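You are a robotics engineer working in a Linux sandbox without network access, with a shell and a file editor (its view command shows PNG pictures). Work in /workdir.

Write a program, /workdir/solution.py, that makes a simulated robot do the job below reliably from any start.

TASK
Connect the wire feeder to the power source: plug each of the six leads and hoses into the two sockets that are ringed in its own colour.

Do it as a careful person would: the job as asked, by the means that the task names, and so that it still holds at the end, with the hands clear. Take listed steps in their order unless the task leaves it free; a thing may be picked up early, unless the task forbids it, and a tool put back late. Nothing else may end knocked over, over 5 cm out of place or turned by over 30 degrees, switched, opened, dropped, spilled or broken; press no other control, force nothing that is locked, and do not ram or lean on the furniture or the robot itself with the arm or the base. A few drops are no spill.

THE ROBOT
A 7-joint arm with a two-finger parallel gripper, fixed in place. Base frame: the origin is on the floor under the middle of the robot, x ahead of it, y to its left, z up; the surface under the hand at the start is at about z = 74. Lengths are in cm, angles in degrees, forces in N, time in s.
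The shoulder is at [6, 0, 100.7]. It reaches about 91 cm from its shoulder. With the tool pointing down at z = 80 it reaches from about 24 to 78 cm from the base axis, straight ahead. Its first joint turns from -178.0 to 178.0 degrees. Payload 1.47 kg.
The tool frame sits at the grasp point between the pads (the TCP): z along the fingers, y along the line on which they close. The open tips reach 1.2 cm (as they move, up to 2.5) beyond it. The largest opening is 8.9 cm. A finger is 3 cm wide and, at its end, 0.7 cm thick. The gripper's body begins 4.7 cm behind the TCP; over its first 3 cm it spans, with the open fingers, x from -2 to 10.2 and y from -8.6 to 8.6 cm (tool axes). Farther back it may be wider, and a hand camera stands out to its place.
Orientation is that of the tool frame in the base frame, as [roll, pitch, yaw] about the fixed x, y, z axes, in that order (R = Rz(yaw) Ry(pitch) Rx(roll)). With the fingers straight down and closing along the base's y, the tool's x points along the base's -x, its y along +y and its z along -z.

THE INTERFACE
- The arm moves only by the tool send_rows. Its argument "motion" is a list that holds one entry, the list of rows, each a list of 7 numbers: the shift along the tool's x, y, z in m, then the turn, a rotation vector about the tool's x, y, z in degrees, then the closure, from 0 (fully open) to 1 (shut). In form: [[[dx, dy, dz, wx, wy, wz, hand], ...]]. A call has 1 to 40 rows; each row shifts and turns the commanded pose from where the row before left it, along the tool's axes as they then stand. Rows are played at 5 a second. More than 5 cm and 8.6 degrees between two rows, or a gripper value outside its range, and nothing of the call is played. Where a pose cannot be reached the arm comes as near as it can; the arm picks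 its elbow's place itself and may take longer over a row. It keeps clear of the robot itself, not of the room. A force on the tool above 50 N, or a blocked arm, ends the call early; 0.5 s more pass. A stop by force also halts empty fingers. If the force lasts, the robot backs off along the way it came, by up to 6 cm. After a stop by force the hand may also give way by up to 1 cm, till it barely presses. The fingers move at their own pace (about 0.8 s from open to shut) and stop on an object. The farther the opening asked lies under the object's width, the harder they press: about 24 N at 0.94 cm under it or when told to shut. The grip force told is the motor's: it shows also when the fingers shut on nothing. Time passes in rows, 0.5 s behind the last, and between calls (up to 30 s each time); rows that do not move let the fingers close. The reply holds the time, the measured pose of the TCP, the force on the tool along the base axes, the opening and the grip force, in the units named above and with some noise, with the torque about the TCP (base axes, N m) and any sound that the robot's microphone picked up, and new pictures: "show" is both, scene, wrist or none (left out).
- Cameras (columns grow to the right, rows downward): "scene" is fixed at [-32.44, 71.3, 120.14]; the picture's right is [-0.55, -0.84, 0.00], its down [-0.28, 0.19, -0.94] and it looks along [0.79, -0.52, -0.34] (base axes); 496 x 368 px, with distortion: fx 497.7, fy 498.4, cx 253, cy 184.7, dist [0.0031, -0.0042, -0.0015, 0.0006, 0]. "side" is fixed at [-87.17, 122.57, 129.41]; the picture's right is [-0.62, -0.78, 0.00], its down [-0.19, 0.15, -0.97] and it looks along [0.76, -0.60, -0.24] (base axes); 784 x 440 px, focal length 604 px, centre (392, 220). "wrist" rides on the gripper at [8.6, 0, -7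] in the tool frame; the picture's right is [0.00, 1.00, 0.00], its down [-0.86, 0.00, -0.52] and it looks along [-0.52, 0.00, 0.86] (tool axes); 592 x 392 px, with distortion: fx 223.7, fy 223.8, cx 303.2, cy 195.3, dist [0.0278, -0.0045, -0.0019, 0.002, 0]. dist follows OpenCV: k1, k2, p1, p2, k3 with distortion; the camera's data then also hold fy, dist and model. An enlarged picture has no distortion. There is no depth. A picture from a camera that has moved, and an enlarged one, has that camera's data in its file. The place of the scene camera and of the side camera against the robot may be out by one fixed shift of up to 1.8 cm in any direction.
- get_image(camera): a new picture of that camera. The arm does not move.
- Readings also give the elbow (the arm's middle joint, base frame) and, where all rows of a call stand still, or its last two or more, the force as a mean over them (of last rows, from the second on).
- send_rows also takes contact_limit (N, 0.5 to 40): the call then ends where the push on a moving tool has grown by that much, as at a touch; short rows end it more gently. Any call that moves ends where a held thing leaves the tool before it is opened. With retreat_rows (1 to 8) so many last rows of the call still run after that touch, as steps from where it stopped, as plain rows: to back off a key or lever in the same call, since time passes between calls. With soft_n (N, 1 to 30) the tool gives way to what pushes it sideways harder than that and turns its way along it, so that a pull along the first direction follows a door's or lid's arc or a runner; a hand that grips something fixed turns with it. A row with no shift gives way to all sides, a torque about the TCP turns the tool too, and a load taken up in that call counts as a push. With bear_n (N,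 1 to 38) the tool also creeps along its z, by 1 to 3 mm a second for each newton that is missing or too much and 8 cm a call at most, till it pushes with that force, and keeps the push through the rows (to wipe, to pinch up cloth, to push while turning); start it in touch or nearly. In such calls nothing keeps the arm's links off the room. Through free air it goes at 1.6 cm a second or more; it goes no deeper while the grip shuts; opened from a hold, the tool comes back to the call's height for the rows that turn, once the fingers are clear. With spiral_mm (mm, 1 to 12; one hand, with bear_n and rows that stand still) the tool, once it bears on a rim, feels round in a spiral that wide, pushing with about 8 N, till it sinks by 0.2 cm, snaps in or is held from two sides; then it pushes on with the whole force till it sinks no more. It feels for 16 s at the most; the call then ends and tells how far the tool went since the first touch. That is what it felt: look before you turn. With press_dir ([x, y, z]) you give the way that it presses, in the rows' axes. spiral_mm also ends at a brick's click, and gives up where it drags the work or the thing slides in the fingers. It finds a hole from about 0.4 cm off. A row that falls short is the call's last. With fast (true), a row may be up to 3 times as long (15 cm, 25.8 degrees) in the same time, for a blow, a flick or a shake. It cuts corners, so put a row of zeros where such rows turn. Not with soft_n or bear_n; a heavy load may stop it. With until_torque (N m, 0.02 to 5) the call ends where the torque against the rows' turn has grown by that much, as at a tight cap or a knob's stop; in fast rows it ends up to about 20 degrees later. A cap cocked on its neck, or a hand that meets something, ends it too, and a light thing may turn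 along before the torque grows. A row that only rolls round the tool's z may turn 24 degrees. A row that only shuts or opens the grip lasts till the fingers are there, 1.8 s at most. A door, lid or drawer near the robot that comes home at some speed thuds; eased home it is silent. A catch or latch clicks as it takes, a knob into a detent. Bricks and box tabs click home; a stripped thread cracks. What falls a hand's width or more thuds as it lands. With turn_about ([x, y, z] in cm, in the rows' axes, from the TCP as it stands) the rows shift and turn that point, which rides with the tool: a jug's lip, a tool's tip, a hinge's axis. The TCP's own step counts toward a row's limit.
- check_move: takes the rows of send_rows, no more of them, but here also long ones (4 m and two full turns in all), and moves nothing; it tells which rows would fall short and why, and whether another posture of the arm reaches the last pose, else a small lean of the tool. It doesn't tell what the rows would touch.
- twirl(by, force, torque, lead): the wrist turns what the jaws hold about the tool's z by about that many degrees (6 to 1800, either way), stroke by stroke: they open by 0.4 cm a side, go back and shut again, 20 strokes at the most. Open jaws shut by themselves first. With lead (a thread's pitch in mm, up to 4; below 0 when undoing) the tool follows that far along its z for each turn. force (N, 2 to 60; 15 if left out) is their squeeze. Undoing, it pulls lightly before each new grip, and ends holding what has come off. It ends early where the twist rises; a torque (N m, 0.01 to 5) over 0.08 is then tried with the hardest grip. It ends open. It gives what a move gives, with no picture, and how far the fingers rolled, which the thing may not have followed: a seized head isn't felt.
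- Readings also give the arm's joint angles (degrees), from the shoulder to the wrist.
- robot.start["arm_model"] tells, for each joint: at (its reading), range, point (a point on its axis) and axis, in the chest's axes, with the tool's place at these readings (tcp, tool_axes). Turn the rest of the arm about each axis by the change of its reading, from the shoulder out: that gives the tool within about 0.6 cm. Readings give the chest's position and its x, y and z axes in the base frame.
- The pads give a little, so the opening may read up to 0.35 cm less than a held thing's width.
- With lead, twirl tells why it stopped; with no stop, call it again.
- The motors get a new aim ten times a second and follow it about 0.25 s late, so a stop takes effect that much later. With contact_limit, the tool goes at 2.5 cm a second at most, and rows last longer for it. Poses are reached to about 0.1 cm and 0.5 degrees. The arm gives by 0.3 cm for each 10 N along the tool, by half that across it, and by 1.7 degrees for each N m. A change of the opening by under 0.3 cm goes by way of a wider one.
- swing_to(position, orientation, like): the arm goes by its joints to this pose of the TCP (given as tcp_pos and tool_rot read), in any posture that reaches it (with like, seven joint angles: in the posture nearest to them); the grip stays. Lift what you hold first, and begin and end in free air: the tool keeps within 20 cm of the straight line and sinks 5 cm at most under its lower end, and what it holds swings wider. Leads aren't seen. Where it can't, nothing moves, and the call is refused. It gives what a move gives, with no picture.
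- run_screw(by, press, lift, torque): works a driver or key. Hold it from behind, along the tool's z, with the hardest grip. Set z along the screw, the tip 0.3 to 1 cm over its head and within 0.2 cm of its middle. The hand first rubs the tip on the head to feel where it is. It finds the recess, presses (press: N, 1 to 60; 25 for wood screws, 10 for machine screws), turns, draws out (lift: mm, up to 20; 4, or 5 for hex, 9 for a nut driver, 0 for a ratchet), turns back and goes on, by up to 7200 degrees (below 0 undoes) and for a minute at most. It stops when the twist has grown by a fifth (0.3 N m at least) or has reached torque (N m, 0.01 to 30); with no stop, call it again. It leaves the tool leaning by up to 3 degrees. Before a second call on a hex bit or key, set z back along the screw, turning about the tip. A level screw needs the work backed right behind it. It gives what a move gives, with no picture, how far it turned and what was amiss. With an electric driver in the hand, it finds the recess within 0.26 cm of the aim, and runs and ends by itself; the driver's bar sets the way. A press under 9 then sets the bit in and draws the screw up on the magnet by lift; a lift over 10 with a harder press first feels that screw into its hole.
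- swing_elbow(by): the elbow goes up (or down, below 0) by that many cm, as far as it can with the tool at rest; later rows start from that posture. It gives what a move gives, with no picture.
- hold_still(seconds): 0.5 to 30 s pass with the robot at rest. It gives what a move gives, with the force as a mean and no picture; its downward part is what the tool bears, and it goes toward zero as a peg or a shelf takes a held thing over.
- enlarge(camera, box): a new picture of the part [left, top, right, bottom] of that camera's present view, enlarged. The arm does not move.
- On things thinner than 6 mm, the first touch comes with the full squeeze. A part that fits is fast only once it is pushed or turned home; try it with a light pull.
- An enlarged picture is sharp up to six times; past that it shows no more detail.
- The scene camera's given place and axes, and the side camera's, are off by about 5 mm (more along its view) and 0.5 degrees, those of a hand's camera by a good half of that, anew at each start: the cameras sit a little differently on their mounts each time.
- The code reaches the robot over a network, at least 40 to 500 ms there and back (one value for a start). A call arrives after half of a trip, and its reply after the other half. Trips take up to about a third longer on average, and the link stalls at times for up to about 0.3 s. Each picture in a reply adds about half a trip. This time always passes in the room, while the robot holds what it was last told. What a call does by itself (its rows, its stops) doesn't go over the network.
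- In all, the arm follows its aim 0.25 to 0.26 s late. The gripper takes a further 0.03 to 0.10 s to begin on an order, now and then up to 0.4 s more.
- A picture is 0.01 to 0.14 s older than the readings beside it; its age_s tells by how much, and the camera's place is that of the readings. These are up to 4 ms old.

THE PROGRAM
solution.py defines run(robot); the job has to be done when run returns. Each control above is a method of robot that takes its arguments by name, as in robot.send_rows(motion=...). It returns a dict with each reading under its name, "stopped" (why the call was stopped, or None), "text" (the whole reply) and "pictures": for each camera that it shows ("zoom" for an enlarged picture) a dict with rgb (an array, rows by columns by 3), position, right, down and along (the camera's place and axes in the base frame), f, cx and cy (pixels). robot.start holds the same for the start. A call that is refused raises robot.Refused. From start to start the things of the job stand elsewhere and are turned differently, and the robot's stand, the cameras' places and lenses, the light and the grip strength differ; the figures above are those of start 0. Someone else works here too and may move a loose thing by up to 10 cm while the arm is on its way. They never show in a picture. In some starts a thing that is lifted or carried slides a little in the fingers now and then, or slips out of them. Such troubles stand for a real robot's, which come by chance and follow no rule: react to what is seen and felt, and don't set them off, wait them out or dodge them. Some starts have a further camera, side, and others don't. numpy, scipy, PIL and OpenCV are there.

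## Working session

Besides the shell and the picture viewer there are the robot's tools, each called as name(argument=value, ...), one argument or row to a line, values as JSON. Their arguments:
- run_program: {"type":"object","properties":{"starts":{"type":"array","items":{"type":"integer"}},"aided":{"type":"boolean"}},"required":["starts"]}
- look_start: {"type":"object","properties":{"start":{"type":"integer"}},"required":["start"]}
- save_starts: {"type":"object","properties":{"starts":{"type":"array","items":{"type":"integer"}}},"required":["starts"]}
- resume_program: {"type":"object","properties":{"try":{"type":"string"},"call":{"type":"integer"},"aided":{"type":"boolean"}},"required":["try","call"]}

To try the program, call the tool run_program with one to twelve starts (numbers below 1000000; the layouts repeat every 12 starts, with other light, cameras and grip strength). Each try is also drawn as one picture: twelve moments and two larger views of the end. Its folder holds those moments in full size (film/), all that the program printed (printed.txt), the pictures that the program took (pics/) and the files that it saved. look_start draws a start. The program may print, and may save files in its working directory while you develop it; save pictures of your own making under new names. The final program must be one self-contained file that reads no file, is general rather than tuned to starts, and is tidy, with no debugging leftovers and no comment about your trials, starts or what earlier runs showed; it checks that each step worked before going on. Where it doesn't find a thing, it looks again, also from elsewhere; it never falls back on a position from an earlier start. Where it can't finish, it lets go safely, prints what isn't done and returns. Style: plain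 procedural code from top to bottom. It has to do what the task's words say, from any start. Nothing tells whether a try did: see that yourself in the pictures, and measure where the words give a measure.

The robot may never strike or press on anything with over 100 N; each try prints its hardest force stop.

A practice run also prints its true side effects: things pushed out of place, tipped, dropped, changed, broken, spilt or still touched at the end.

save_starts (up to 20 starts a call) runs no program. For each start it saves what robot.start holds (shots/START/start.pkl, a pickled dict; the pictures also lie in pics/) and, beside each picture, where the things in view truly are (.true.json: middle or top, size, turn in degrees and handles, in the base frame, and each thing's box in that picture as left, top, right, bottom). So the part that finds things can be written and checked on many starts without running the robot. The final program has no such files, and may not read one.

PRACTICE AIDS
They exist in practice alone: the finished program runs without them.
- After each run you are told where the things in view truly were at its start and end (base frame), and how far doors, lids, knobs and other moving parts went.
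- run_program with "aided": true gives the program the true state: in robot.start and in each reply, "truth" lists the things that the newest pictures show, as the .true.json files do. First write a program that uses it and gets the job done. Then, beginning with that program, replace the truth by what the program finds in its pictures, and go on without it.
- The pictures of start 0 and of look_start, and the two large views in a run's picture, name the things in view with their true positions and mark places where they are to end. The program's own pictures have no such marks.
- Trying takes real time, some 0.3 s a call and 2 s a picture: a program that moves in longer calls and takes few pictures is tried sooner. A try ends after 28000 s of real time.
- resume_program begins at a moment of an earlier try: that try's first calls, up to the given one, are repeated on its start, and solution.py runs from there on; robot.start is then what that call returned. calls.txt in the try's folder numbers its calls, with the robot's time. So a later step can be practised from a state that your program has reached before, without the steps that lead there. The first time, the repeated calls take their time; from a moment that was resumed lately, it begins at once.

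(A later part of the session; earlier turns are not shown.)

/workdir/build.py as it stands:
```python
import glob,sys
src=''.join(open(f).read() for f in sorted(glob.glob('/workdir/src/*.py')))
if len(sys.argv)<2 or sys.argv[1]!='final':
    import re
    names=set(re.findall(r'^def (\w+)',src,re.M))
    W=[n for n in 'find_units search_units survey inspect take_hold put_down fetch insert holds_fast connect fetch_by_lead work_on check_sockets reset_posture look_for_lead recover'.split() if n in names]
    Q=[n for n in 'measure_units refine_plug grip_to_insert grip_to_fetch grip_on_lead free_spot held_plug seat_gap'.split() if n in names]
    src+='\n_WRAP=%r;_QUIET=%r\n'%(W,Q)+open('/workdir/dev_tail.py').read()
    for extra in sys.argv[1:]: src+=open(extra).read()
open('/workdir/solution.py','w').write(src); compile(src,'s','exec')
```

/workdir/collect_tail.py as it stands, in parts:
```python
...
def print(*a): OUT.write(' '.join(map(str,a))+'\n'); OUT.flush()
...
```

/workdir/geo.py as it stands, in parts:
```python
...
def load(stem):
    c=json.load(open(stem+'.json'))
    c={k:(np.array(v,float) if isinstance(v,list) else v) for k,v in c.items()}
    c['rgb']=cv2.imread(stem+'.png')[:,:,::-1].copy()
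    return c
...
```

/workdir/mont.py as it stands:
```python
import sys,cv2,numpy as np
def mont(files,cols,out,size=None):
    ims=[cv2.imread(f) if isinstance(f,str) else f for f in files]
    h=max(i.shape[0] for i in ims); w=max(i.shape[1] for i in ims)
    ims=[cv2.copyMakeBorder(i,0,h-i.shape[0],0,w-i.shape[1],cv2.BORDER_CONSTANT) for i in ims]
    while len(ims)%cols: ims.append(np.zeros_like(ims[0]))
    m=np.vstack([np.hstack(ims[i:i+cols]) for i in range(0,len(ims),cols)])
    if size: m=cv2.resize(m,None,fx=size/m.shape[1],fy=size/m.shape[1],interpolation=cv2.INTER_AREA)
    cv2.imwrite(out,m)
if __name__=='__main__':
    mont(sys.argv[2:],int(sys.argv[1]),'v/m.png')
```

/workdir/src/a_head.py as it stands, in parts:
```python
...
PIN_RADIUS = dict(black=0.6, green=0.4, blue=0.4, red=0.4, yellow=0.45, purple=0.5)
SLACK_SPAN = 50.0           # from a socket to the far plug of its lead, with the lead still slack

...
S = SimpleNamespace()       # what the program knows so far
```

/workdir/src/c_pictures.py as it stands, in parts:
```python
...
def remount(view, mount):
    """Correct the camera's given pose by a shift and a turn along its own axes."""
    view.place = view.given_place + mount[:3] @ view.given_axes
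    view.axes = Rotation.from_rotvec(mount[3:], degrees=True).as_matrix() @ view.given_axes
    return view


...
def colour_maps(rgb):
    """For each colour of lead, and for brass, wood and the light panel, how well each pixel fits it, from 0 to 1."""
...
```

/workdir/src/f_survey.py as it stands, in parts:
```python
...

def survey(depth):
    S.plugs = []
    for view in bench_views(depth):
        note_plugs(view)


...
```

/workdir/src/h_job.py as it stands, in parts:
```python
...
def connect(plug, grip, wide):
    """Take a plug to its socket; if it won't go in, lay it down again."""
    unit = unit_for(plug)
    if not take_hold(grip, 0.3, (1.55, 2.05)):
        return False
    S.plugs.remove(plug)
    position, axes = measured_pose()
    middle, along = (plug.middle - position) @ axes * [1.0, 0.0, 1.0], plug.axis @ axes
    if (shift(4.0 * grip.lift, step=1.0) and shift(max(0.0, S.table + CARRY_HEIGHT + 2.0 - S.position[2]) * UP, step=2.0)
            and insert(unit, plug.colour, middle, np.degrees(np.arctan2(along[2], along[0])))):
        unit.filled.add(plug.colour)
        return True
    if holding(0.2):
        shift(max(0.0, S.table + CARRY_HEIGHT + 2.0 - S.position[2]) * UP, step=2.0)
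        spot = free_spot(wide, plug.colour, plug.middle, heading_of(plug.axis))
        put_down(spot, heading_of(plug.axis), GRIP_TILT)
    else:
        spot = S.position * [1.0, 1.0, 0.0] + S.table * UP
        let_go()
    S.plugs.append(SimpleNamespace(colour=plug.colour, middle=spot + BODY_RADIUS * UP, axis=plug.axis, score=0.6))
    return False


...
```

```bash
cd /workdir && python3 - <<'E'
s=open('src/f_survey.py').read()
s=s.replace("S.plugs.remove(plug)","forget(plug)").replace('''def survey(depth):''','''def forget(plug):
    S.plugs = [other for other in S.plugs if other is not plug]


def survey(depth):''')
open('src/f_survey.py','w').write(s)
s=open('src/g_handling.py').read()
s=s.replace("S.plugs.remove(plug)","forget(plug)")
open('src/g_handling.py','w').write(s)
s=open('src/h_job.py').read()
s=s.replace("S.plugs.remove(plug)","forget(plug)")
open('src/h_job.py','w').write(s)
E
sed -i 's/SLACK_SPAN = 50.0/SLACK_SPAN = 54.0/' src/a_head.py; python3 build.py; cat runs/010_start2/out.txt | head -50 | cut -c1-260
```

```text
.c1 t2 send_ 1  [44.43,13.99,103.01] [180.0,-0.0,0.0] F [0.3,0.7,-0.4] w 0.93 J [95,-33,-60,119,-28,80,-135] 
> find_units (<unit [71.46,5.77,78.83] h-0.8 s0.85> <unit [67.97,-33.79,78.83] h-10.1 s0.89>)
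 > search_units (<unit [71.46,5.77,78.83] h-0.8 s0.85> <unit [67.97,-33.79,78.83] h-10.1 s0.89>)
  .c2 t6 send_ 16  [50.34,2.3,100.52] [89.0,31.0,0.0] F [0.4,-0.3,-0.2] w 0.93 J [77,-28,-77,119,4,66,-90] 
  .c3 t7 send_ 1 show [50.34,2.28,100.51] [89.0,31.0,0.0] F [-0.6,0.6,0.1] w 0.93 J [77,-28,-77,119,4,66,-90] 
  VIEW 0 call 3
  .c4 t10 send_ 10  [46.78,-33.89,100.41] [80.0,31.0,0.0] F [0.5,0.8,0.0] w 0.93 J [86,-47,-109,76,-14,95,-107] 
  .c5 t11 send_ 1 show [46.76,-33.84,100.42] [80.0,31.0,0.0] F [-0.3,-0.8,0.6] w 0.93 J [86,-47,-109,76,-14,95,-106] 
  VIEW 1 call 5
 < search_units True
 .c6 t15 send_ 11  [57.26,1.8,85.91] [90.0,25.0,-40.0] F [1.1,-0.3,-0.2] w 0.93 J [98,-39,-107,146,-16,-7,-107] 
 .c7 t16 send_ 1 show [57.27,1.77,85.91] [90.0,25.0,-40.0] F [0.4,0.6,0.1] w 0.93 J [98,-39,-107,146,-16,-7,-107] 
 VIEW 2 call 7
 .c8 t19 send_ 7  [53.82,9.61,97.24] [86.0,31.0,0.0] F [-0.1,-0.1,0.0] w 0.93 J [96,-28,-88,120,3,54,-81] 
 .c9 t21 send_ 1 show [53.82,9.61,97.34] [86.0,31.0,0.0] F [-1.0,-1.1,0.5] w 0.93 J [96,-28,-88,120,3,55,-81] 
 VIEW 3 call 9
 .c10 t24 send_ 7  [52.04,-15.5,97.37] [86.0,31.0,-0.0] F [0.1,0.0,0.2] w 0.93 J [85,-39,-100,103,-8,76,-99] 
 .c11 t25 send_ 1 show [52.04,-15.49,97.36] [86.0,31.0,0.0] F [-0.3,-0.7,-0.6] w 0.93 J [85,-38,-100,103,-8,76,-99] 
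 VIEW 4 call 11
 .c12 t32 send_ 29  [52.22,-11.69,97.33] [-94.0,31.0,0.0] F [0.2,1.1,0.6] w 0.93 J [25,2,-26,118,-33,66,108] 
 .c13 t33 send_ 1 show [52.21,-11.71,97.32] [-94.0,31.0,0.0] F [0.0,-0.5,-0.5] w 0.93 J [25,2,-26,118,-33,66,108] 
 VIEW 5 call 13
 .c14 t35 send_ 7  [50.47,-36.64,97.43] [-94.0,31.0,0.0] F [0.4,-1.1,0.7] w 0.93 J [7,14,-42,110,-25,47,77] 
 .c15 t36 send_ 1 show [50.42,-36.55,97.4] [-94.0,31.0,0.0] F [-0.3,-0.2,0.5] w 0.93 J [7,14,-42,110,-25,47,77] 
 VIEW 6 call 15
 .c16 t39 send_ 7  [55.36,-29.27,85.86] [-101.0,25.0,40.0] F [0.0,-0.6,-0.1] w 0.93 J [26,34,-63,136,-34,-21,126] 
 .c17 t40 send_ 1 show [55.39,-29.24,85.81] [-100.0,25.0,40.0] F [-0.1,0.4,-0.2] w 0.93 J [26,34,-63,136,-34,-21,126] 
 VIEW 7 call 17
 = measure_units True
 plugs pur[65,17]0.74 red[56,27]0.71 bla[43,9]0.69 gre[47,25]0.68 yel[59,9]0.56 blu[52,12]0.51
 plugs yel[59,9]0.83 pur[65,17]0.74 red[56,27]0.71 blu[52,12]0.68 gre[47,25]0.68 bla[43,9]0.53
 plugs yel[59,9]0.83 red[53,-40]0.79 pur[65,17]0.74 red[56,27]0.71 blu[52,12]0.68 gre[47,25]0.68 gre[47,-41]0.64 bla[43,9]0.53
 plugs pur[60,-49]0.91 yel[57,-57]0.86 yel[59,9]0.83 bla[44,-58]0.80 red[53,-40]0.79 blu[49,-54]0.77 gre[47,-41]0.75 pur[65,17]0.74 red[56,27]0.71 blu[52,12]0.68 gre[47,25]0.68 bla[43,9]0.53
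< find_units True
> work_on <purple [64.56,17.33,74.89] h84 p0 s0.74>
 > inspect <purple [64.56,17.33,74.89] h84 p0 s0.74>
  .c18 t58 send_ 33  [56.1,13.42,91.91] [84.0,25.0,0.0] F [0.1,-0.3,0.5] w 0.93 J [-67,57,90,116,-41,57,-46] 
  .c19 t59 send_ 1 show [56.1,13.39,91.91] [84.0,25.0,0.0] F [-0.4,-0.7,0.4] w 0.93 J [-67,57,90,116,-41,57,-46] 
  VIEW 8 call 19
  plugs pur[60,-49]0.91 bla[43,9]0.87 yel[57,-57]0.86 pur[64,17]0.85 yel[59,9]0.83 bla[44,-58]0.80 red[53,-40]0.79 blu[49,-54]0.77 red[56,27]0.75 gre[47,25]0.75 gre[47,-41]0.75 blu[52,12]0.68
Traceback (most recent call last):
  File "solution.py", line 1134, in run
    try: _run(_Robot(robot))
         ~~~~^^^^^^^^^^^^^^^
  File "solution.py", line 1066, in run
    work_on(min(plugs, key=cost_of))
    ~~~~~~~^^^^^^^^^^^^^^^^^^^^^^^^^
  File "solution.py", line 1099, in g
    try: r=f(*a,**k)
           ~^^^^^^^^
```

run_program(
  starts=[2],
  aided=true,
)

```text
start 2: the program ran to its end; ended at 1984 s after 988 calls; force stops 0; side effects: none; picture: runs/011_start2/film.png
truly, at the start (base frame, cm): black weld lead middle [43.5, -24.2, 74.4]; black plug middle [43.4, 9.1, 74.9], turned 0.0 degrees; black plug middle [43.8, -57.5, 74.9], turned 0.0 degrees; green gas hose middle [47.1, -8.1, 74.4]; green plug middle [46.6, 25.1, 74.9], turned 1.0 degrees; green plug middle [47.5, -41.3, 74.9], turned 1.0 degrees; blue water hose middle [50.9, -21.0, 74.4]; blue plug middle [52.3, 12.2, 74.9], turned -3.0 degrees; blue plug middle [49.4, -54.1, 74.9], turned -3.0 degrees; red water hose middle [54.5, -6.5, 74.4]; red plug middle [56.0, 26.7, 74.9], turned -3.0 degrees; red plug middle [53.0, -39.7, 74.9], turned -3.0 degrees; yellow motor lead middle [58.1, -23.7, 74.4]; yellow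 plug middle [59.2, 9.4, 74.9], turned -2.0 degrees; yellow plug middle [56.9, -56.8, 74.9], turned -2.0 degrees; purple sensor lead middle [62.5, -15.7, 74.4]
truly, at the end (base frame, cm): black weld lead middle [54.0, -4.1, 76.5]; black plug middle [68.5, 17.2, 78.8], turned -90.0 degrees; black plug middle [67.0, -26.9, 78.8], turned 80.0 degrees; green gas hose middle [53.6, -8.1, 76.4]; green plug middle [68.3, 12.1, 78.8], turned -89.0 degrees; green plug middle [67.7, -22.0, 78.8], turned -116.0 degrees; blue water hose middle [54.8, -16.3, 76.1]; blue plug middle [68.4, 7.2, 78.7], turned -89.0 degrees; blue plug middle [64.5, -41.6, 78.8], turned 80.0 degrees; red water hose middle [52.4, -12.9, 75.9]; red plug middle [68.4, 2.2, 78.8], turned -90.0 degrees; red plug middle [66.1, -31.8, 78.8], turned 82.0 degrees; yellow motor lead middle [56.3, -18.9, 76.5]; yellow plug middle [67.8, -2.7, 78.8], turned -91.0 degrees; yellow plug middle [63.6, -46.5, 78.8], turned 78.0 degrees; purple sensor lead middle [54.7, -15.5, 75.7]
Not done: the yellow lead is not plugged into the left unit.
Not done: the purple lead is not plugged into the left unit.
real 2468 s, clock 1984, setbacks ['purple', 'purple', 'yellow', 'purple', 'yellow', 'red', 'green', 'purple', 'red', 'green', 'yellow', 'yellow', 'red', 'yellow', 'yellow', 'purple', 'purple', 'yellow', 'yellow', 'yellow', 'yellow', 'yellow', 'yellow', 'yellow', 'yellow', 'yellow', 'yellow', 'yellow', 'yellow', 'yellow', 'yellow', 'green', 'yellow', 'purple', 'green', 'purple', 'yellow', 'purple', 'yellow']
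```

```bash
cd /workdir && sed -n '38,135p' runs/011_start2/out.txt | cut -c1-230
```

```text
  .c19 t51 send_ 1 show [52.68,-42.92,91.8] [-96.0,25.0,0.0] F [0.6,0.5,-0.3] w 0.93 J [-23,26,-16,97,-20,46,72] 
  VIEW 8 call 19
  plugs pur[60,-49]0.96 bla[44,-57]0.95 yel[57,-57]0.90 blu[49,-54]0.87 gre[47,-41]0.81 yel[59,9]0.75 pur[65,17]0.75 blu[52,12]0.74 red[56,27]0.71 gre[46,25]0.66 bla[43,9]0.55 red[53,-39]0.41
  .c20 t56 send_ 3  [60.69,-42.9,85.19] [-96.0,20.0,-0.0] F [-0.4,0.2,0.1] w 0.93 J [-25,45,-12,75,-12,52,70] 
  .c21 t57 send_ 1  [60.7,-42.91,85.1] [-96.0,20.0,-0.0] F [0.3,0.4,-0.2] w 0.93 J [-25,46,-12,75,-12,52,70] 
  VIEW 9 call 22
  = refine_plug <purple [60.33,-48.61,74.97] h-94 p-3 s0.79>
 < inspect (<purple [60.33,-48.61,74.97] h-94 p-3 s1.00> view8 view9)
 = grip_to_insert None
 = grip_to_fetch <position=[59.82,-48.69,76.98] angles=(-93.85 -2.99 14.00) opening=2.30 depth=0.38>
 = free_spot [53.83,-48.11,74.0]
 > fetch purple <position=[59.82,-48.69,76.98] angles=(-93.85 -2.99 14.00) opening=2.30 depth=0.38> (1.40 2.90) [53.83,-48.11,74.0] -93.85
  > take_hold <position=[59.82,-48.69,76.98] angles=(-93.85 -2.99 14.00) opening=2.30 depth=0.38> -0.15 (1.40 2.90)
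   .c23 t60 send_ 1  [60.7,-42.91,85.1] [-96.0,20.0,-0.0] F [-0.5,0.3,0.2] w 2.34 J [-25,46,-12,75,-12,52,70] 
   .c24 t62 send_ 5  [59.02,-48.74,80.39] [-94.0,-3.0,14.0] F [1.5,-0.5,0.7] w 2.34 J [-49,56,6,63,9,53,42] 
   .c25 t65 send_ 11 contact [59.85,-48.62,76.93] [-94.0,-3.0,14.0] F [-0.2,-0.6,1.0] w 2.34 J [-48,60,5,61,9,51,43] 
   .c26 t66 send_ 1  [59.85,-48.6,76.92] [-94.0,-3.0,14.0] F [0.7,0.7,0.6] w 1.93 J [-48,60,5,61,9,51,43] 
  < take_hold True
  .c27 t68 send_ 5  [58.73,-48.75,80.64] [-94.0,-3.0,14.0] F [-0.3,-0.4,0.5] w 1.93 J [-49,55,5,64,9,53,42] 
  > put_down [53.83,-48.11,74.0] -93.85 0.00
   .c28 t70 send_ 3  [53.81,-48.02,81.82] [-94.0,-0.0,-0.0] F [0.1,-0.2,-1.2] w 1.93 J [-44,51,-2,66,2,63,48] 
   .c29 t71 send_ 2  [53.82,-48.1,78.85] [-94.0,-0.0,0.0] F [0.0,0.4,0.7] w 1.93 J [-44,54,-2,66,2,60,48] 
   .c30 t73 send_ 7 contact [53.83,-48.1,77.13] [-94.0,-0.0,0.0] F [-0.8,0.1,0.6] w 1.93 J [-44,55,-2,67,2,58,48] STOP stopped in row 7: the force on the tool changed by as much as was asked; the commanded pose now lies on the row
   .c31 t74 send_ 1  [53.83,-48.1,77.13] [-94.0,-0.0,0.0] F [0.1,-0.3,-0.8] w 2.80 J [-44,55,-2,67,2,58,48] 
   .c32 t76 send_ 3  [53.76,-48.0,80.21] [-94.0,-0.0,0.0] F [0.2,0.5,1.0] w 2.80 J [-44,52,-2,67,2,61,48] 
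   .c33 t77 send_ 2  [53.87,-48.06,86.02] [-94.0,-0.0,0.0] F [-0.3,-0.8,0.5] w 2.80 J [-44,49,-3,63,2,68,48] 
 < fetch True
> work_on <purple [64.52,17.34,74.9] h84 p0 s0.75>
 > inspect <purple [64.52,17.34,74.9] h84 p0 s0.75>
  .c34 t84 send_ 26  [55.96,13.44,91.94] [84.0,25.0,0.0] F [0.6,-0.1,-0.7] w 2.80 J [-27,10,35,119,24,50,-92] 
  .c35 t84 send_ 1 show [55.99,13.46,91.92] [84.0,25.0,0.0] F [-0.8,-0.3,-0.2] w 2.80 J [-27,10,35,118,24,50,-92] 
  VIEW 10 call 35
  plugs pur[54,-48]1.00 bla[44,-57]0.95 yel[57,-57]0.90 blu[49,-54]0.87 gre[47,-41]0.81 pur[64,17]0.80 bla[43,9]0.80 yel[59,9]0.75 blu[52,12]0.74 red[56,27]0.74 gre[46,25]0.74 red[53,-39]0.41
  .c36 t88 send_ 3  [64.05,11.01,85.38] [84.0,20.0,0.0] F [-0.5,-0.1,0.2] w 2.80 J [-19,31,28,102,8,47,-85] 
  .c37 t89 send_ 1  [63.97,10.95,85.39] [84.0,20.0,-0.0] F [0.2,0.0,-0.6] w 2.80 J [-19,30,28,102,8,47,-85] 
  VIEW 11 call 38
  = refine_plug <purple [64.45,16.32,74.9] h87 p-1 s0.82>
 < inspect (<purple [64.45,16.32,74.9] h87 p-1 s1.00> view10 view11)
 = grip_to_insert <position=[63.95,15.51,77.25] angles=(86.90 18.69 -11.00) opening=3.00 depth=0.44 clutter=0.00>
 > connect <purple [64.45,16.32,74.9] h87 p-1 s1.00> <position=[63.95,15.51,77.25] angles=(86.90 18.69 -11.00) opening=3.00 depth=0.44 clutter=0.00> view10
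  > take_hold <position=[63.95,15.51,77.25] angles=(86.90 18.69 -11.00) opening=3.00 depth=0.44 clutter=0.00> 0.30 (1.55 2.05)
   .c39 t92 send_ 1  [63.98,10.95,85.39] [84.0,20.0,-0.0] F [0.7,-0.9,-0.3] w 2.98 J [-19,30,28,102,8,47,-85] 
   .c40 t94 send_ 2  [63.29,15.5,80.85] [87.0,19.0,-11.0] F [-0.4,0.6,0.2] w 2.98 J [-14,31,28,114,6,24,-85] 
   .c41 t96 send_ 10 contact [63.92,15.58,77.28] [87.0,19.0,-11.0] F [0.4,-0.1,0.2] w 2.98 J [-13,36,26,112,4,20,-85] 
   .c42 t98 send_ 1  [63.89,15.58,77.32] [87.0,19.0,-11.0] F [-1.1,0.3,1.0] w 1.87 J [-13,36,26,112,4,20,-85] 
  < take_hold True
  .c43 t100 send_ 4  [63.2,15.68,81.21] [87.0,19.0,-11.0] F [-0.1,-0.1,-0.3] w 1.87 J [-15,30,28,114,5,24,-84] 
  .c44 t101 send_ 3  [63.23,15.77,86.13] [87.0,19.0,-11.0] F [-0.6,-0.4,0.3] w 1.87 J [-16,25,30,113,7,31,-84] 
  > insert <unit [69.92,4.71,78.83] h-0.1 s1.00> purple [-0.06,0.0,2.6] 20.03
   .c45 t104 send_ 13  [62.73,-7.68,86.44] [0.0,20.0,0.0] F [0.3,0.4,-1.0] w 1.87 J [-10,16,2,122,6,22,-13] 
   .c46 t106 send_ 6  [62.8,-7.7,81.33] [0.0,20.0,0.0] F [0.0,0.8,0.4] w 1.87 J [-10,22,3,123,7,15,-14] 
   .c47 t108 send_ 1  [62.8,-7.72,81.36] [0.0,20.0,0.0] F [0.5,0.0,0.3] w 1.87 J [-10,22,3,123,7,15,-14] 
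   VIEW 12 call 48
   = held_plug ([-0.5,0.0,2.97] 22.14 0.20)
  < insert False
  .c49 t110 send_ 3  [62.84,-7.63,86.04] [0.0,20.0,-0.0] F [-0.3,-0.9,-1.1] w 1.87 J [-10,17,2,122,6,22,-13] 
  = free_spot [60.45,16.82,74.0]
  > put_down [60.45,16.82,74.0] 86.90 20.00
   .c50 t113 send_ 11  [60.63,17.01,86.08] [87.0,20.0,0.0] F [0.3,0.0,-0.4] w 1.85 J [-15,26,29,108,10,44,-82] 
   .c51 t115 send_ 4  [60.48,16.93,79.51] [87.0,20.0,0.0] F [-0.7,0.1,-0.3] w 1.85 J [-14,33,28,110,9,36,-84] 
   .c52 t117 send_ 7 contact [60.45,16.89,77.45] [87.0,20.0,0.0] F [-0.6,-0.6,1.2] w 1.85 J [-13,35,27,110,8,34,-84] STOP stopped in row 7: the force on the tool changed by as much as was asked; the commanded pose now lies on the 
   .c53 t118 send_ 1  [60.46,16.89,77.45] [87.0,20.0,0.0] F [-0.4,-0.4,0.3] w 2.78 J [-13,35,27,110,8,34,-84] 
   .c54 t120 send_ 3  [60.33,16.94,80.45] [87.0,20.0,0.0] F [0.4,0.8,-0.2] w 2.78 J [-14,32,28,110,9,37,-84] 
   .c55 t121 send_ 2  [60.28,17.02,85.89] [87.0,20.0,-0.0] F [-0.4,-0.7,0.4] w 2.78 J [-16,26,30,109,10,44,-83] 
 < connect False
> work_on <yellow [56.89,-56.92,74.9] h-96 p0 s0.90>
 > inspect <yellow [56.89,-56.92,74.9] h-96 p0 s0.90>
  .c56 t128 send_ 27  [49.67,-51.19,91.86] [-96.0,25.0,0.0] F [-0.1,-0.3,0.8] w 2.78 J [-26,33,-24,89,-10,44,58] 
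  .c57 t129 send_ 1 show [49.69,-51.14,91.87] [-96.0,25.0,0.0] F [0.3,-0.3,0.5] w 2.78 J [-26,33,-24,89,-10,44,58] 
  VIEW 13 call 57
  plugs pur[54,-48]1.00 bla[44,-57]0.91 blu[49,-54]0.88 yel[57,-57]0.86 gre[47,-41]0.81 bla[43,9]0.80 yel[59,9]0.75 blu[52,12]0.74 red[56,27]0.74 gre[46,25]0.74 red[53,-39]0.71 pur[60,17]0.60
  .c58 t133 send_ 3  [57.51,-50.97,85.61] [-96.0,20.0,0.0] F [0.6,1.7,-0.1] w 2.78 J [-29,51,-18,67,-3,52,58] 
  .c59 t135 send_ 1  [57.5,-50.98,85.49] [-96.0,20.0,0.0] F [0.7,-0.1,0.1] w 2.78 J [-29,51,-18,67,-3,52,58] 
  VIEW 14 call 60
  = refine_plug <yellow [56.86,-56.6,75.25] h-92 p-8 s0.73>
 < inspect (<yellow [56.86,-56.6,75.25] h-92 p-8 s0.98> view13 view14)
 = grip_to_insert <position=[56.88,-55.98,77.37] angles=(-91.98 12.37 0.00) opening=3.00 depth=0.80 clutter=0.00>
 > connect <yellow [56.86,-56.6,75.25] h-92 p-8 s0.98> <position=[56.88,-55.98,77.37] angles=(-91.98 12.37 0.00) opening=3.00 depth=0.80 clutter=0.00> view13
  > take_hold <position=[56.88,-55.98,77.37] angles=(-91.98 12.37 0.00) opening=3.00 depth=0.80 clutter=0.00> 0.30 (1.55 2.05)
   .c61 t138 send_ 1  [57.5,-50.98,85.49] [-96.0,20.0,0.0] F [-0.6,0.4,0.1] w 2.99 J [-29,51,-18,67,-3,52,58] 
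   .c62 t140 send_ 2  [57.19,-56.34,80.9] [-92.0,13.0,0.0] F [-0.9,0.1,-0.1] w 2.99 J [-42,76,-12,26,3,70,46] 
   .c63 t143 send_ 11 contact [57.16,-55.93,77.44] [-92.0,13.0,0.0] F [-0.3,-0.3,-0.5] w 2.99 J [-41,74,-12,36,3,62,47] 
   .c64 t144 send_ 1  [57.2,-55.91,77.49] [-92.0,13.0,0.0] F [0.9,0.4,-0.8] w 1.82 J [-41,73,-12,36,3,62,47] 
  < take_hold True
  .c65 t146 send_ 5  [57.12,-56.36,81.47] [-92.0,13.0,0.0] F [0.1,0.2,-0.3] w 1.82 J [-42,75,-12,26,3,70,46] 
  .c66 t148 send_ 3  [57.01,-56.17,83.76] [-92.0,13.0,0.0] F [0.1,0.6,-0.4] w 1.82 J [-43,77,-12,18,3,76,46]  out of reach, approached as far as the arm can: row 2 (row 2: the arm is stretched; short by 0.8 cm and 0.0 degrees)
  .c67 t149 send_ 2  [56.9,-56.01,86.02] [-92.0,12.0,0.0] F [0.8,0.1,-0.3] w 1.82 J [-43,73,-12,22,3,76,46] 
  = free_spot [53.86,-56.6,74.0]
  > put_down [53.86,-56.6,74.0] -91.98 20.00
   .c68 t150 send_ 2  [53.76,-56.56,85.89] [-92.0,20.0,-0.0] F [0.2,-0.1,-0.2] w 1.78 J [-38,53,-15,63,-3,52,48] 
   .c69 t152 send_ 4  [53.83,-56.63,79.36] [-92.0,20.0,-0.0] F [0.1,0.0,0.5] w 1.78 J [-38,58,-15,64,-3,45,50] 
   .c70 t155 send_ 7 contact [53.9,-56.75,77.58] [-92.0,20.0,-0.0] F [0.1,0.0,-0.1] w 1.78 J [-38,60,-15,63,-2,44,50] STOP stopped in row 7: the force on the tool changed by as much as was asked; the commanded pose now lies on the
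   .c71 t156 send_ 1  [53.85,-56.67,77.56] [-92.0,20.0,-0.0] F [-0.2,0.4,1.2] w 2.80 J [-38,60,-15,64,-2,44,50] 
   .c72 t157 send_ 3  [53.87,-56.69,80.65] [-92.0,20.0,-0.0] F [0.4,-0.4,0.0] w 2.80 J [-37,57,-15,64,-2,46,49] 
   .c73 t159 send_ 2  [53.72,-56.71,86.07] [-92.0,20.0,-0.0] F [0.5,0.9,-0.3] w 2.80 J [-37,53,-16,62,-2,52,48] 
 < connect False
> work_on <purple [53.83,-48.11,74.9] h-94 p-3 s1.00>
 > inspect <purple [53.83,-48.11,74.9] h-94 p-3 s1.00>
```

View /workdir/runs/011_start2/film.png

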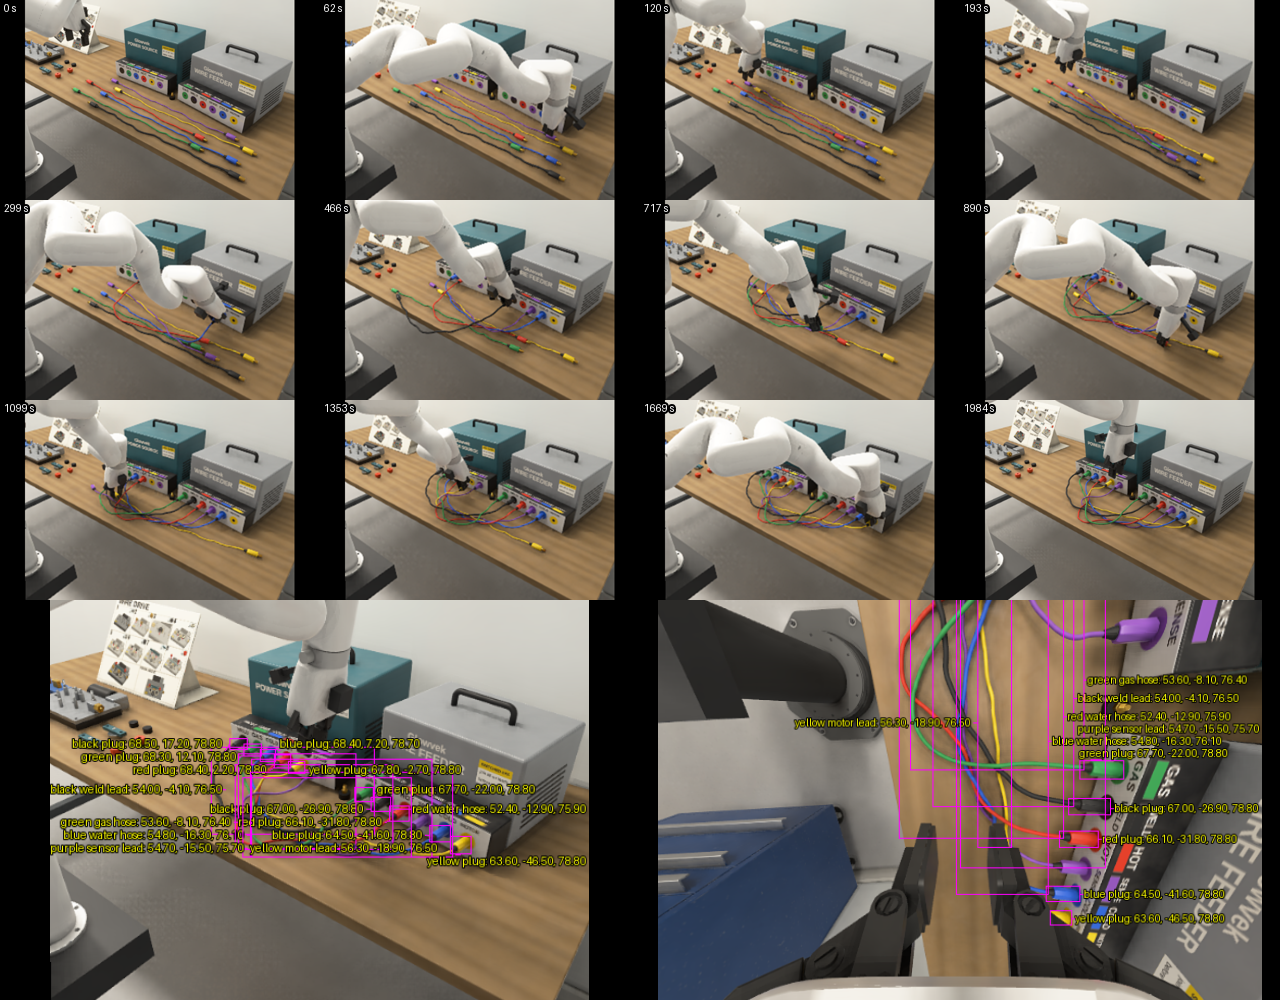

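```bash
cd /workdir && grep -E "work_on|held_plug|< insert|< take_hold|holds_fast|> fetch|grip_to_insert|heard|check_sock|survey" runs/011_start2/out.txt | grep -v "> holds_fast" | sed -E 's/ J \[[^]]*\]//; s/position=[^ ]* //; s/STOP.*asked/STOP/' | cut -c1-150 | awk '{printf "%s%s", ($0 ~ /work_on/ ? "\n" : " |"), $0}' | sed -E 's/ +/ /g; s/grip_to_insert/G/g; s/held_plug/H/g; s/take_hold/T/g; s/work_on/W/g;s/opening=/o/g;s/depth=/d/g;s/clutter=/c/g;s/angles=//g' | cut -c1-420 | head -48
```

```text
> W <purple [60.25,-48.81,74.9] h-96 p0 s0.89> | = G None | > fetch purple <(-93.85 -2.99 14.00) o2.30 d0.38> (1.40 2.90) [53.83,-48.11,74.0] -93.85 | < T True
> W <purple [64.52,17.34,74.9] h84 p0 s0.75> | = G <(86.90 18.69 -11.00) o3.00 d0.44 c0.00> | < T True | = H ([-0.5,0.0,2.97] 22.14 0.20) | < insert False
> W <yellow [56.89,-56.92,74.9] h-96 p0 s0.90> | = G <(-91.98 12.37 0.00) o3.00 d0.80 c0.00> | < T True
> W <purple [53.83,-48.11,74.9] h-94 p-3 s1.00> | = G <(-93.00 16.66 0.00) o3.00 d0.80 c0.33> | > fetch purple <(-93.00 -3.34 0.00) o2.30 d0.80> (1.40 2.90) [46.73,-47.64,74.0] -93.00 | < T True
> W <yellow [59.09,9.4,74.9] h84 p0 s0.75> | = G <(85.29 23.14 0.00) o3.00 d0.68 c0.41>
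> W <red [56.0,26.78,74.9] h84 p0 s0.74> | = G <(87.72 15.84 0.00) o3.00 d0.80 c0.00> | < T True | = H ([0.18,0.0,2.29] 13.63 0.56) | = H ([0.08,0.0,2.39] 17.04 0.51) | .c119 t248 send_ 5 bear_n,spiral_,press_d [67.44,2.21,81.05] [-0.0,15.0,-0.0] F [-1.1,-0.8,-1.4] w 1.80 STOP stopped in row 5: it sank and bears ag | < holds_fast True | < insert True
> W <red [52.95,-39.36,74.9] h-96 p0 s0.71> | = G <(-98.07 12.75 0.00) o3.00 d0.80 c0.43>
> W <blue [49.42,-54.47,74.9] h-96 p0 s0.89> | = G <(-92.60 16.09 0.00) o3.00 d0.80 c0.00> | < T True | = H ([-0.14,0.0,2.66] 34.59 0.46) | = H ([-0.08,0.0,2.43] 13.03 0.54) | .c155 t318 send_ 5 bear_n,spiral_,press_d [63.8,-41.67,81.22] [-9.0,10.0,2.0] F [-1.4,0.0,-0.3] w 1.79 STOP stopped in row 5: it sank and bears aga | < holds_fast True | < insert True
> W <blue [52.29,12.09,74.9] h84 p0 s0.78> | = G <(83.74 21.16 0.00) o3.00 d0.80 c0.00> | < T True | = H ([-0.03,0.0,2.41] 19.24 0.60) | .c179 t362 send_ 17 contact [67.42,7.19,81.01] [-0.0,18.0,-0.0] F [-17.7,-0.6,5.8] w 1.81 heard: snap | < holds_fast True | < insert True
> W <green [47.67,-41.22,74.9] h-84 p0 s0.79> | = G <(-83.36 17.14 0.00) o3.00 d0.80 c0.49>
> W <purple [46.39,-47.74,74.9] h-84 p0 s0.98> | = G <(-83.34 18.26 0.00) o3.00 d0.80 c0.03> | < T True | = H ([-0.11,0.0,2.54] 19.15 0.49) | .c209 t416 send_ 15 contact [64.28,-36.61,81.16] [-9.0,18.0,0.0] F [-1.8,-0.4,-1.7] w 1.79 STOP; the commanded pose now lies on the row's line, as | < holds_fast True | < insert True
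> W <black [43.6,-57.41,74.9] h-84 p0 s0.95> | = G <(-88.57 24.19 0.00) o3.00 d0.44 c0.00> | < T True | = H ([-0.5,0.0,2.89] 34.92 0.38) | = H ([-0.09,0.0,2.46] 25.06 0.38) | .c241 t477 send_ 5 bear_n,spiral_,press_d [65.87,-26.71,80.85] [-9.0,19.0,0.0] F [-1.9,1.0,0.1] w 1.80 STOP stopped in row 5: it sank and bears aga | < holds_fast True | < insert True
> W <black [43.17,8.69,74.9] h84 p0 s0.91> | = G <(60.39 24.74 0.00) o3.00 d0.68 c0.01> | < T True | = H ([-0.31,0.0,2.57] 34.94 0.40) | = H ([-0.17,0.0,2.5] 18.31 0.43) | .c273 t536 send_ 5 bear_n,spiral_,press_d [67.58,17.23,80.91] [-0.0,14.0,-0.0] F [-1.8,-0.7,-1.7] w 1.95 STOP stopped in row 5: it sank and bears a | < holds_fast True | < insert True
> W <green [45.67,25.19,74.9] h84 p0 s0.81> | = G <(93.42 18.35 0.00) o3.00 d0.80 c0.00> | < T True | = H ([0.02,0.0,2.36] 18.77 0.49) | .c297 t579 send_ 17 contact [67.34,12.23,80.91] [0.0,19.0,-0.0] F [-1.9,0.4,0.4] w 1.78 STOP; the commanded pose now lies on the row's line, as far | < holds_fast True | < insert True
> W <purple [60.72,15.04,74.9] h84 p0 s0.91> | = G <(84.02 19.98 0.00) o2.30 d0.76 c0.18> | < T False
> W <red [52.19,-40.91,74.9] h-84 p0 s0.68> | = G <(-88.91 11.87 0.00) o3.00 d0.80 c0.18> | < T True | = H ([0.3,0.0,2.21] 6.41 0.50) | < insert False
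> W <green [46.63,-39.31,74.9] h-84 p0 s0.83> | = G <(-89.51 16.44 0.00) o3.00 d0.80 c0.00> | < T True | = H ([-0.23,0.0,2.47] 29.47 0.43) | = H ([-0.15,0.0,2.21] 48.10 0.40) | < insert False
> W <green [43.07,-34.26,74.9] h-90 p-4 s0.60> | = G <(-65.28 20.97 0.00) o3.00 d0.80 c0.00> | < T True | = H ([0.08,0.0,2.39] 29.12 0.39) | = H ([-0.21,0.0,2.6] 34.76 0.45) | = H ([0.06,0.0,2.36] 36.05 0.56) | < holds_fast True | < insert True
> W <yellow [53.69,-58.16,74.9] h-96 p0 s0.87> | = G <(-90.83 11.73 0.00) o3.00 d0.80 c0.00> | < T True | = H ([0.29,0.0,2.04] 5.02 0.55) | < insert False
> W <yellow [58.47,6.79,74.9] h84 p0 s0.82> | = G <(78.11 18.67 0.00) o3.00 d0.80 c0.63> | > fetch yellow <(78.11 -1.33 0.00) o2.30 d0.80> (1.40 2.90) [55.4,6.25,74.0] 78.11 | < T True
> W <red [51.35,-41.64,74.9] h-96 p0 s0.90> | = G <(-90.94 11.30 0.00) o3.00 d0.80 c0.01> | > fetch red <(-90.94 -8.70 0.00) o2.30 d0.80> (1.40 2.90) [48.65,-41.65,74.0] -90.94 | < T True
> W <yellow [57.03,-58.68,74.9] h-84 p0 s0.64> | = G <(-85.88 11.95 0.00) o3.00 d0.80 c0.00> | > fetch yellow <(-85.88 -8.05 0.00) o2.30 d0.80> (1.40 2.90) [53.27,-58.98,74.0] -85.88 | < T False
> W <yellow [55.4,6.25,74.9] h78 p-1 s0.76> | = G <(81.38 16.82 0.00) o3.00 d0.80 c0.00> | > fetch yellow <(81.38 -3.18 0.00) o2.30 d0.80> (1.40 2.90) [55.37,6.45,74.0] 81.38 | < T True
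> W <purple [60.86,14.05,74.9] h72 p0 s0.62> | = G <(73.24 27.14 0.00) o2.30 d0.58 c0.14> | > fetch purple <(73.24 7.14 0.00) o2.30 d0.58> (1.40 2.90) [55.49,15.5,74.0] 73.24 | < T False
> W <purple [60.99,14.0,74.84] h73 p7 s0.88> | = G <(73.07 18.98 -6.00) o3.00 d0.63 c0.23> | > fetch_by_lead purple [61.0,14.05,74.91] view75 | > fetch purple <(75.00 0.00 0.00) o2.00 d0.35> (0.15 1.30) [52.18,14.7,74.0] 75.00 | < T True
> W <red [48.38,-41.77,74.9] h-96 p0 s0.70> | = G <(-102.37 11.19 0.00) o3.00 d0.80 c0.00> | < T True | = H ([0.02,0.0,2.7] 15.53 0.47) | .c530 t1048 send_ 17 contact [65.09,-31.67,81.1] [-9.0,14.0,0.0] F [-0.8,1.8,-0.2] w 1.81 STOP; the commanded pose now lies on the row's line, as f | < holds_fast True | < insert True
> W <yellow [56.77,-58.48,75.29] h-86 p-8 s1.00> | = G <(-82.10 11.51 0.00) o3.00 d0.80 c0.00> | < T False
> W <yellow [55.37,6.45,74.9] h81 p-3 s0.75> | = G <(77.22 11.87 0.00) o3.00 d0.80 c0.00> | < T True | = H ([0.39,0.0,2.05] 3.14 0.63) | < insert False
> W <purple [53.38,21.22,74.9] h60 p0 s0.88> | = G <(64.40 17.54 0.00) o3.00 d0.80 c0.00> | < T True | = H ([0.22,0.0,2.18] 19.19 0.51) | .c587 t1156 send_ 16 contact [67.15,-7.78,80.71] [0.0,19.0,0.0] F [-2.9,1.7,0.2] w 1.82 STOP; the commanded pose now lies on the row's line, as far | < holds_fast True | < insert True
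> W <yellow [56.79,-58.2,75.25] h-82 p-8 s1.00> | = G <(-75.85 14.51 0.00) o3.00 d0.80 c0.00> | < T True | = H ([0.04,0.0,2.49] 12.55 0.53) | < insert False
> W <yellow [55.46,7.56,74.9] h84 p0 s0.75> | = G <(72.87 12.03 0.00) o3.00 d0.80 c0.16> | < T False
> W <yellow [53.1,-57.33,74.9] h-76 p-5 s0.60> | = G <(-71.66 12.51 0.00) o3.00 d0.80 c0.00> | > fetch yellow <(-71.66 -7.49 0.00) o2.30 d0.80> (1.40 2.90) [56.29,-57.43,74.0] -71.66 | < T False
> W <yellow [54.95,6.29,75.22] h73 p-8 s0.53> | = G <(71.77 11.04 0.00) o3.00 d0.80 c0.48> | > fetch yellow <(71.77 -8.96 0.00) o2.30 d0.80> (1.40 2.90) [48.57,9.1,74.0] 71.77 | < T True
> W <yellow [48.57,9.1,74.9] h72 p-9 s0.88> | = G <(81.92 9.86 0.00) o3.00 d0.80 c0.00> | < T True | = H ([0.14,0.0,2.21] 11.17 0.58) | < insert False
> W <yellow [45.01,10.34,74.9] h82 p-10 s0.60> | = G <(78.28 9.82 0.00) o3.00 d0.80 c0.00> | < T True | = H ([0.23,0.0,2.35] 10.21 0.58) | < insert False
> W <yellow [49.05,13.12,74.9] h78 p-10 s0.60> | = G <(65.05 -5.69 0.00) o3.00 d0.80 c0.00> | > fetch yellow <(65.05 -25.69 0.00) o2.30 d0.80> (1.40 2.90) [46.12,16.91,74.0] 65.05 | < T True
> W <yellow [46.12,16.91,74.9] h65 p-26 s0.63> | = G <(79.28 -6.12 0.00) o3.00 d0.80 c0.00> | > fetch yellow <(79.28 -26.12 0.00) o2.30 d0.80> (1.40 2.90) [49.83,16.85,74.0] 79.28 | < T True
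> W <yellow [49.83,16.85,74.9] h79 p-26 s0.49> | = G <(67.30 -4.48 0.00) o3.00 d0.80 c0.00> | > fetch yellow <(67.30 -24.48 0.00) o2.30 d0.80> (1.40 2.90) [53.47,17.41,74.0] 67.30 | < T True
> W <yellow [53.47,17.41,74.9] h67 p-24 s0.48> | = G <(49.40 0.11 0.00) o3.00 d0.80 c0.00> | > fetch yellow <(49.40 -19.89 0.00) o2.30 d0.80> (1.40 2.90) [53.75,18.2,74.0] 49.40 | < T True
> W <yellow [53.75,18.2,74.9] h49 p-20 s0.72> | = G <(51.15 4.99 0.00) o3.00 d0.80 c0.00> | < T True | = H ([0.35,0.0,1.68] 15.56 0.60) | = H ([0.31,0.0,1.72] 16.22 0.51) | = H ([0.28,0.0,1.8] 18.52 0.49) | < holds_fast True | < insert True
> W <yellow [53.29,-58.43,75.32] h-72 p-7 s1.00> |> survey -16.00
> W <yellow [52.29,-40.63,74.9] h-84 p0 s0.86> | = G <(-86.82 17.07 0.00) o3.00 d0.80 c0.00> | < T True | = H ([-0.22,0.0,2.69] 20.84 0.44) | = H ([-0.06,0.0,2.36] 10.62 0.55) | < insert False
> W <yellow [48.67,-41.09,74.9] h-87 p-3 s0.60> | = G <(-85.65 14.98 0.00) o3.00 d0.80 c0.00> | < T True | = H ([0.01,0.0,2.71] 18.89 0.48) | .c857 t1666 send_ 16 contact [62.58,-46.47,81.22] [-9.0,18.0,0.0] F [-1.0,0.8,-0.5] w 1.81 STOP; the commanded pose now lies on the row's line, as | < holds_fast True | < insert True |> check_sockets |> survey -21.00 |> survey -11.00
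> W <green [67.45,-22.8,74.9] h-12 p0 s0.65>
> W <yellow [67.46,2.11,74.9] h0 p0 s0.69>
> W <purple [67.76,-10.74,74.9] h180 p0 s0.59>
> W <green [66.95,-24.93,74.9] h-12 p0 s0.59> | = G None | > fetch_by_lead green [66.46,-21.92,78.23] view145 | > fetch green <(0.00 0.00 0.00) o2.00 d0.35> (0.15 1.30) [58.35,-14.99,74.0] 0.00 | < T True
```

```bash
cd /workdir && cat >> dev.py <<'E'
def load_run(name):
    L=pickle.load(open(f'/workdir/runs/{name}/log.pkl','rb')); return L
def entry(L,i):
    """restore state and view of log entry i"""
    e=L[i]; st=e['state']
    S.units=[SimpleNamespace(**u) for u in st['units']]; S.mount=st['mount']; S.table=st['table']; S.bench=SimpleNamespace(**st['bench'])
    S.plugs=[SimpleNamespace(**p) for p in st['plugs']]; S.setbacks=list(st['setbacks'])
    v=SimpleNamespace(**e['view']); v.rgb=cv2.imdecode(v.rgb,1); v.maps=colour_maps(v.rgb); v.n=i; return remount(v,S.mount)
def tagged(name,what):
    """view numbers followed by a line with what"""
    out=[];n=None
    for l in open(f'/workdir/runs/{name}/out.txt'):
        if 'VIEW' in l: n=int(l.split()[1])
        if what in l: out.append((n,l.strip()))
    return out
def bgr(v,text=None):
    im=v.rgb[:,:,::-1].copy(); cv2.putText(im,str(v.n)+' '+(text or ''),(4,22),0,0.7,(255,255,255),2); return im
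E
cat > t5.py <<'E'
from dev import *
name='011_start2'; L=load_run(name); T=tagged(name,'held_plug'); print(len(T))
ims=[bgr(entry(L,n),l[12:]) for n,l in T[:20]]
mont(ims,5,'v/m.png',2000)
E
python3 t5.py
```

```text
34
```

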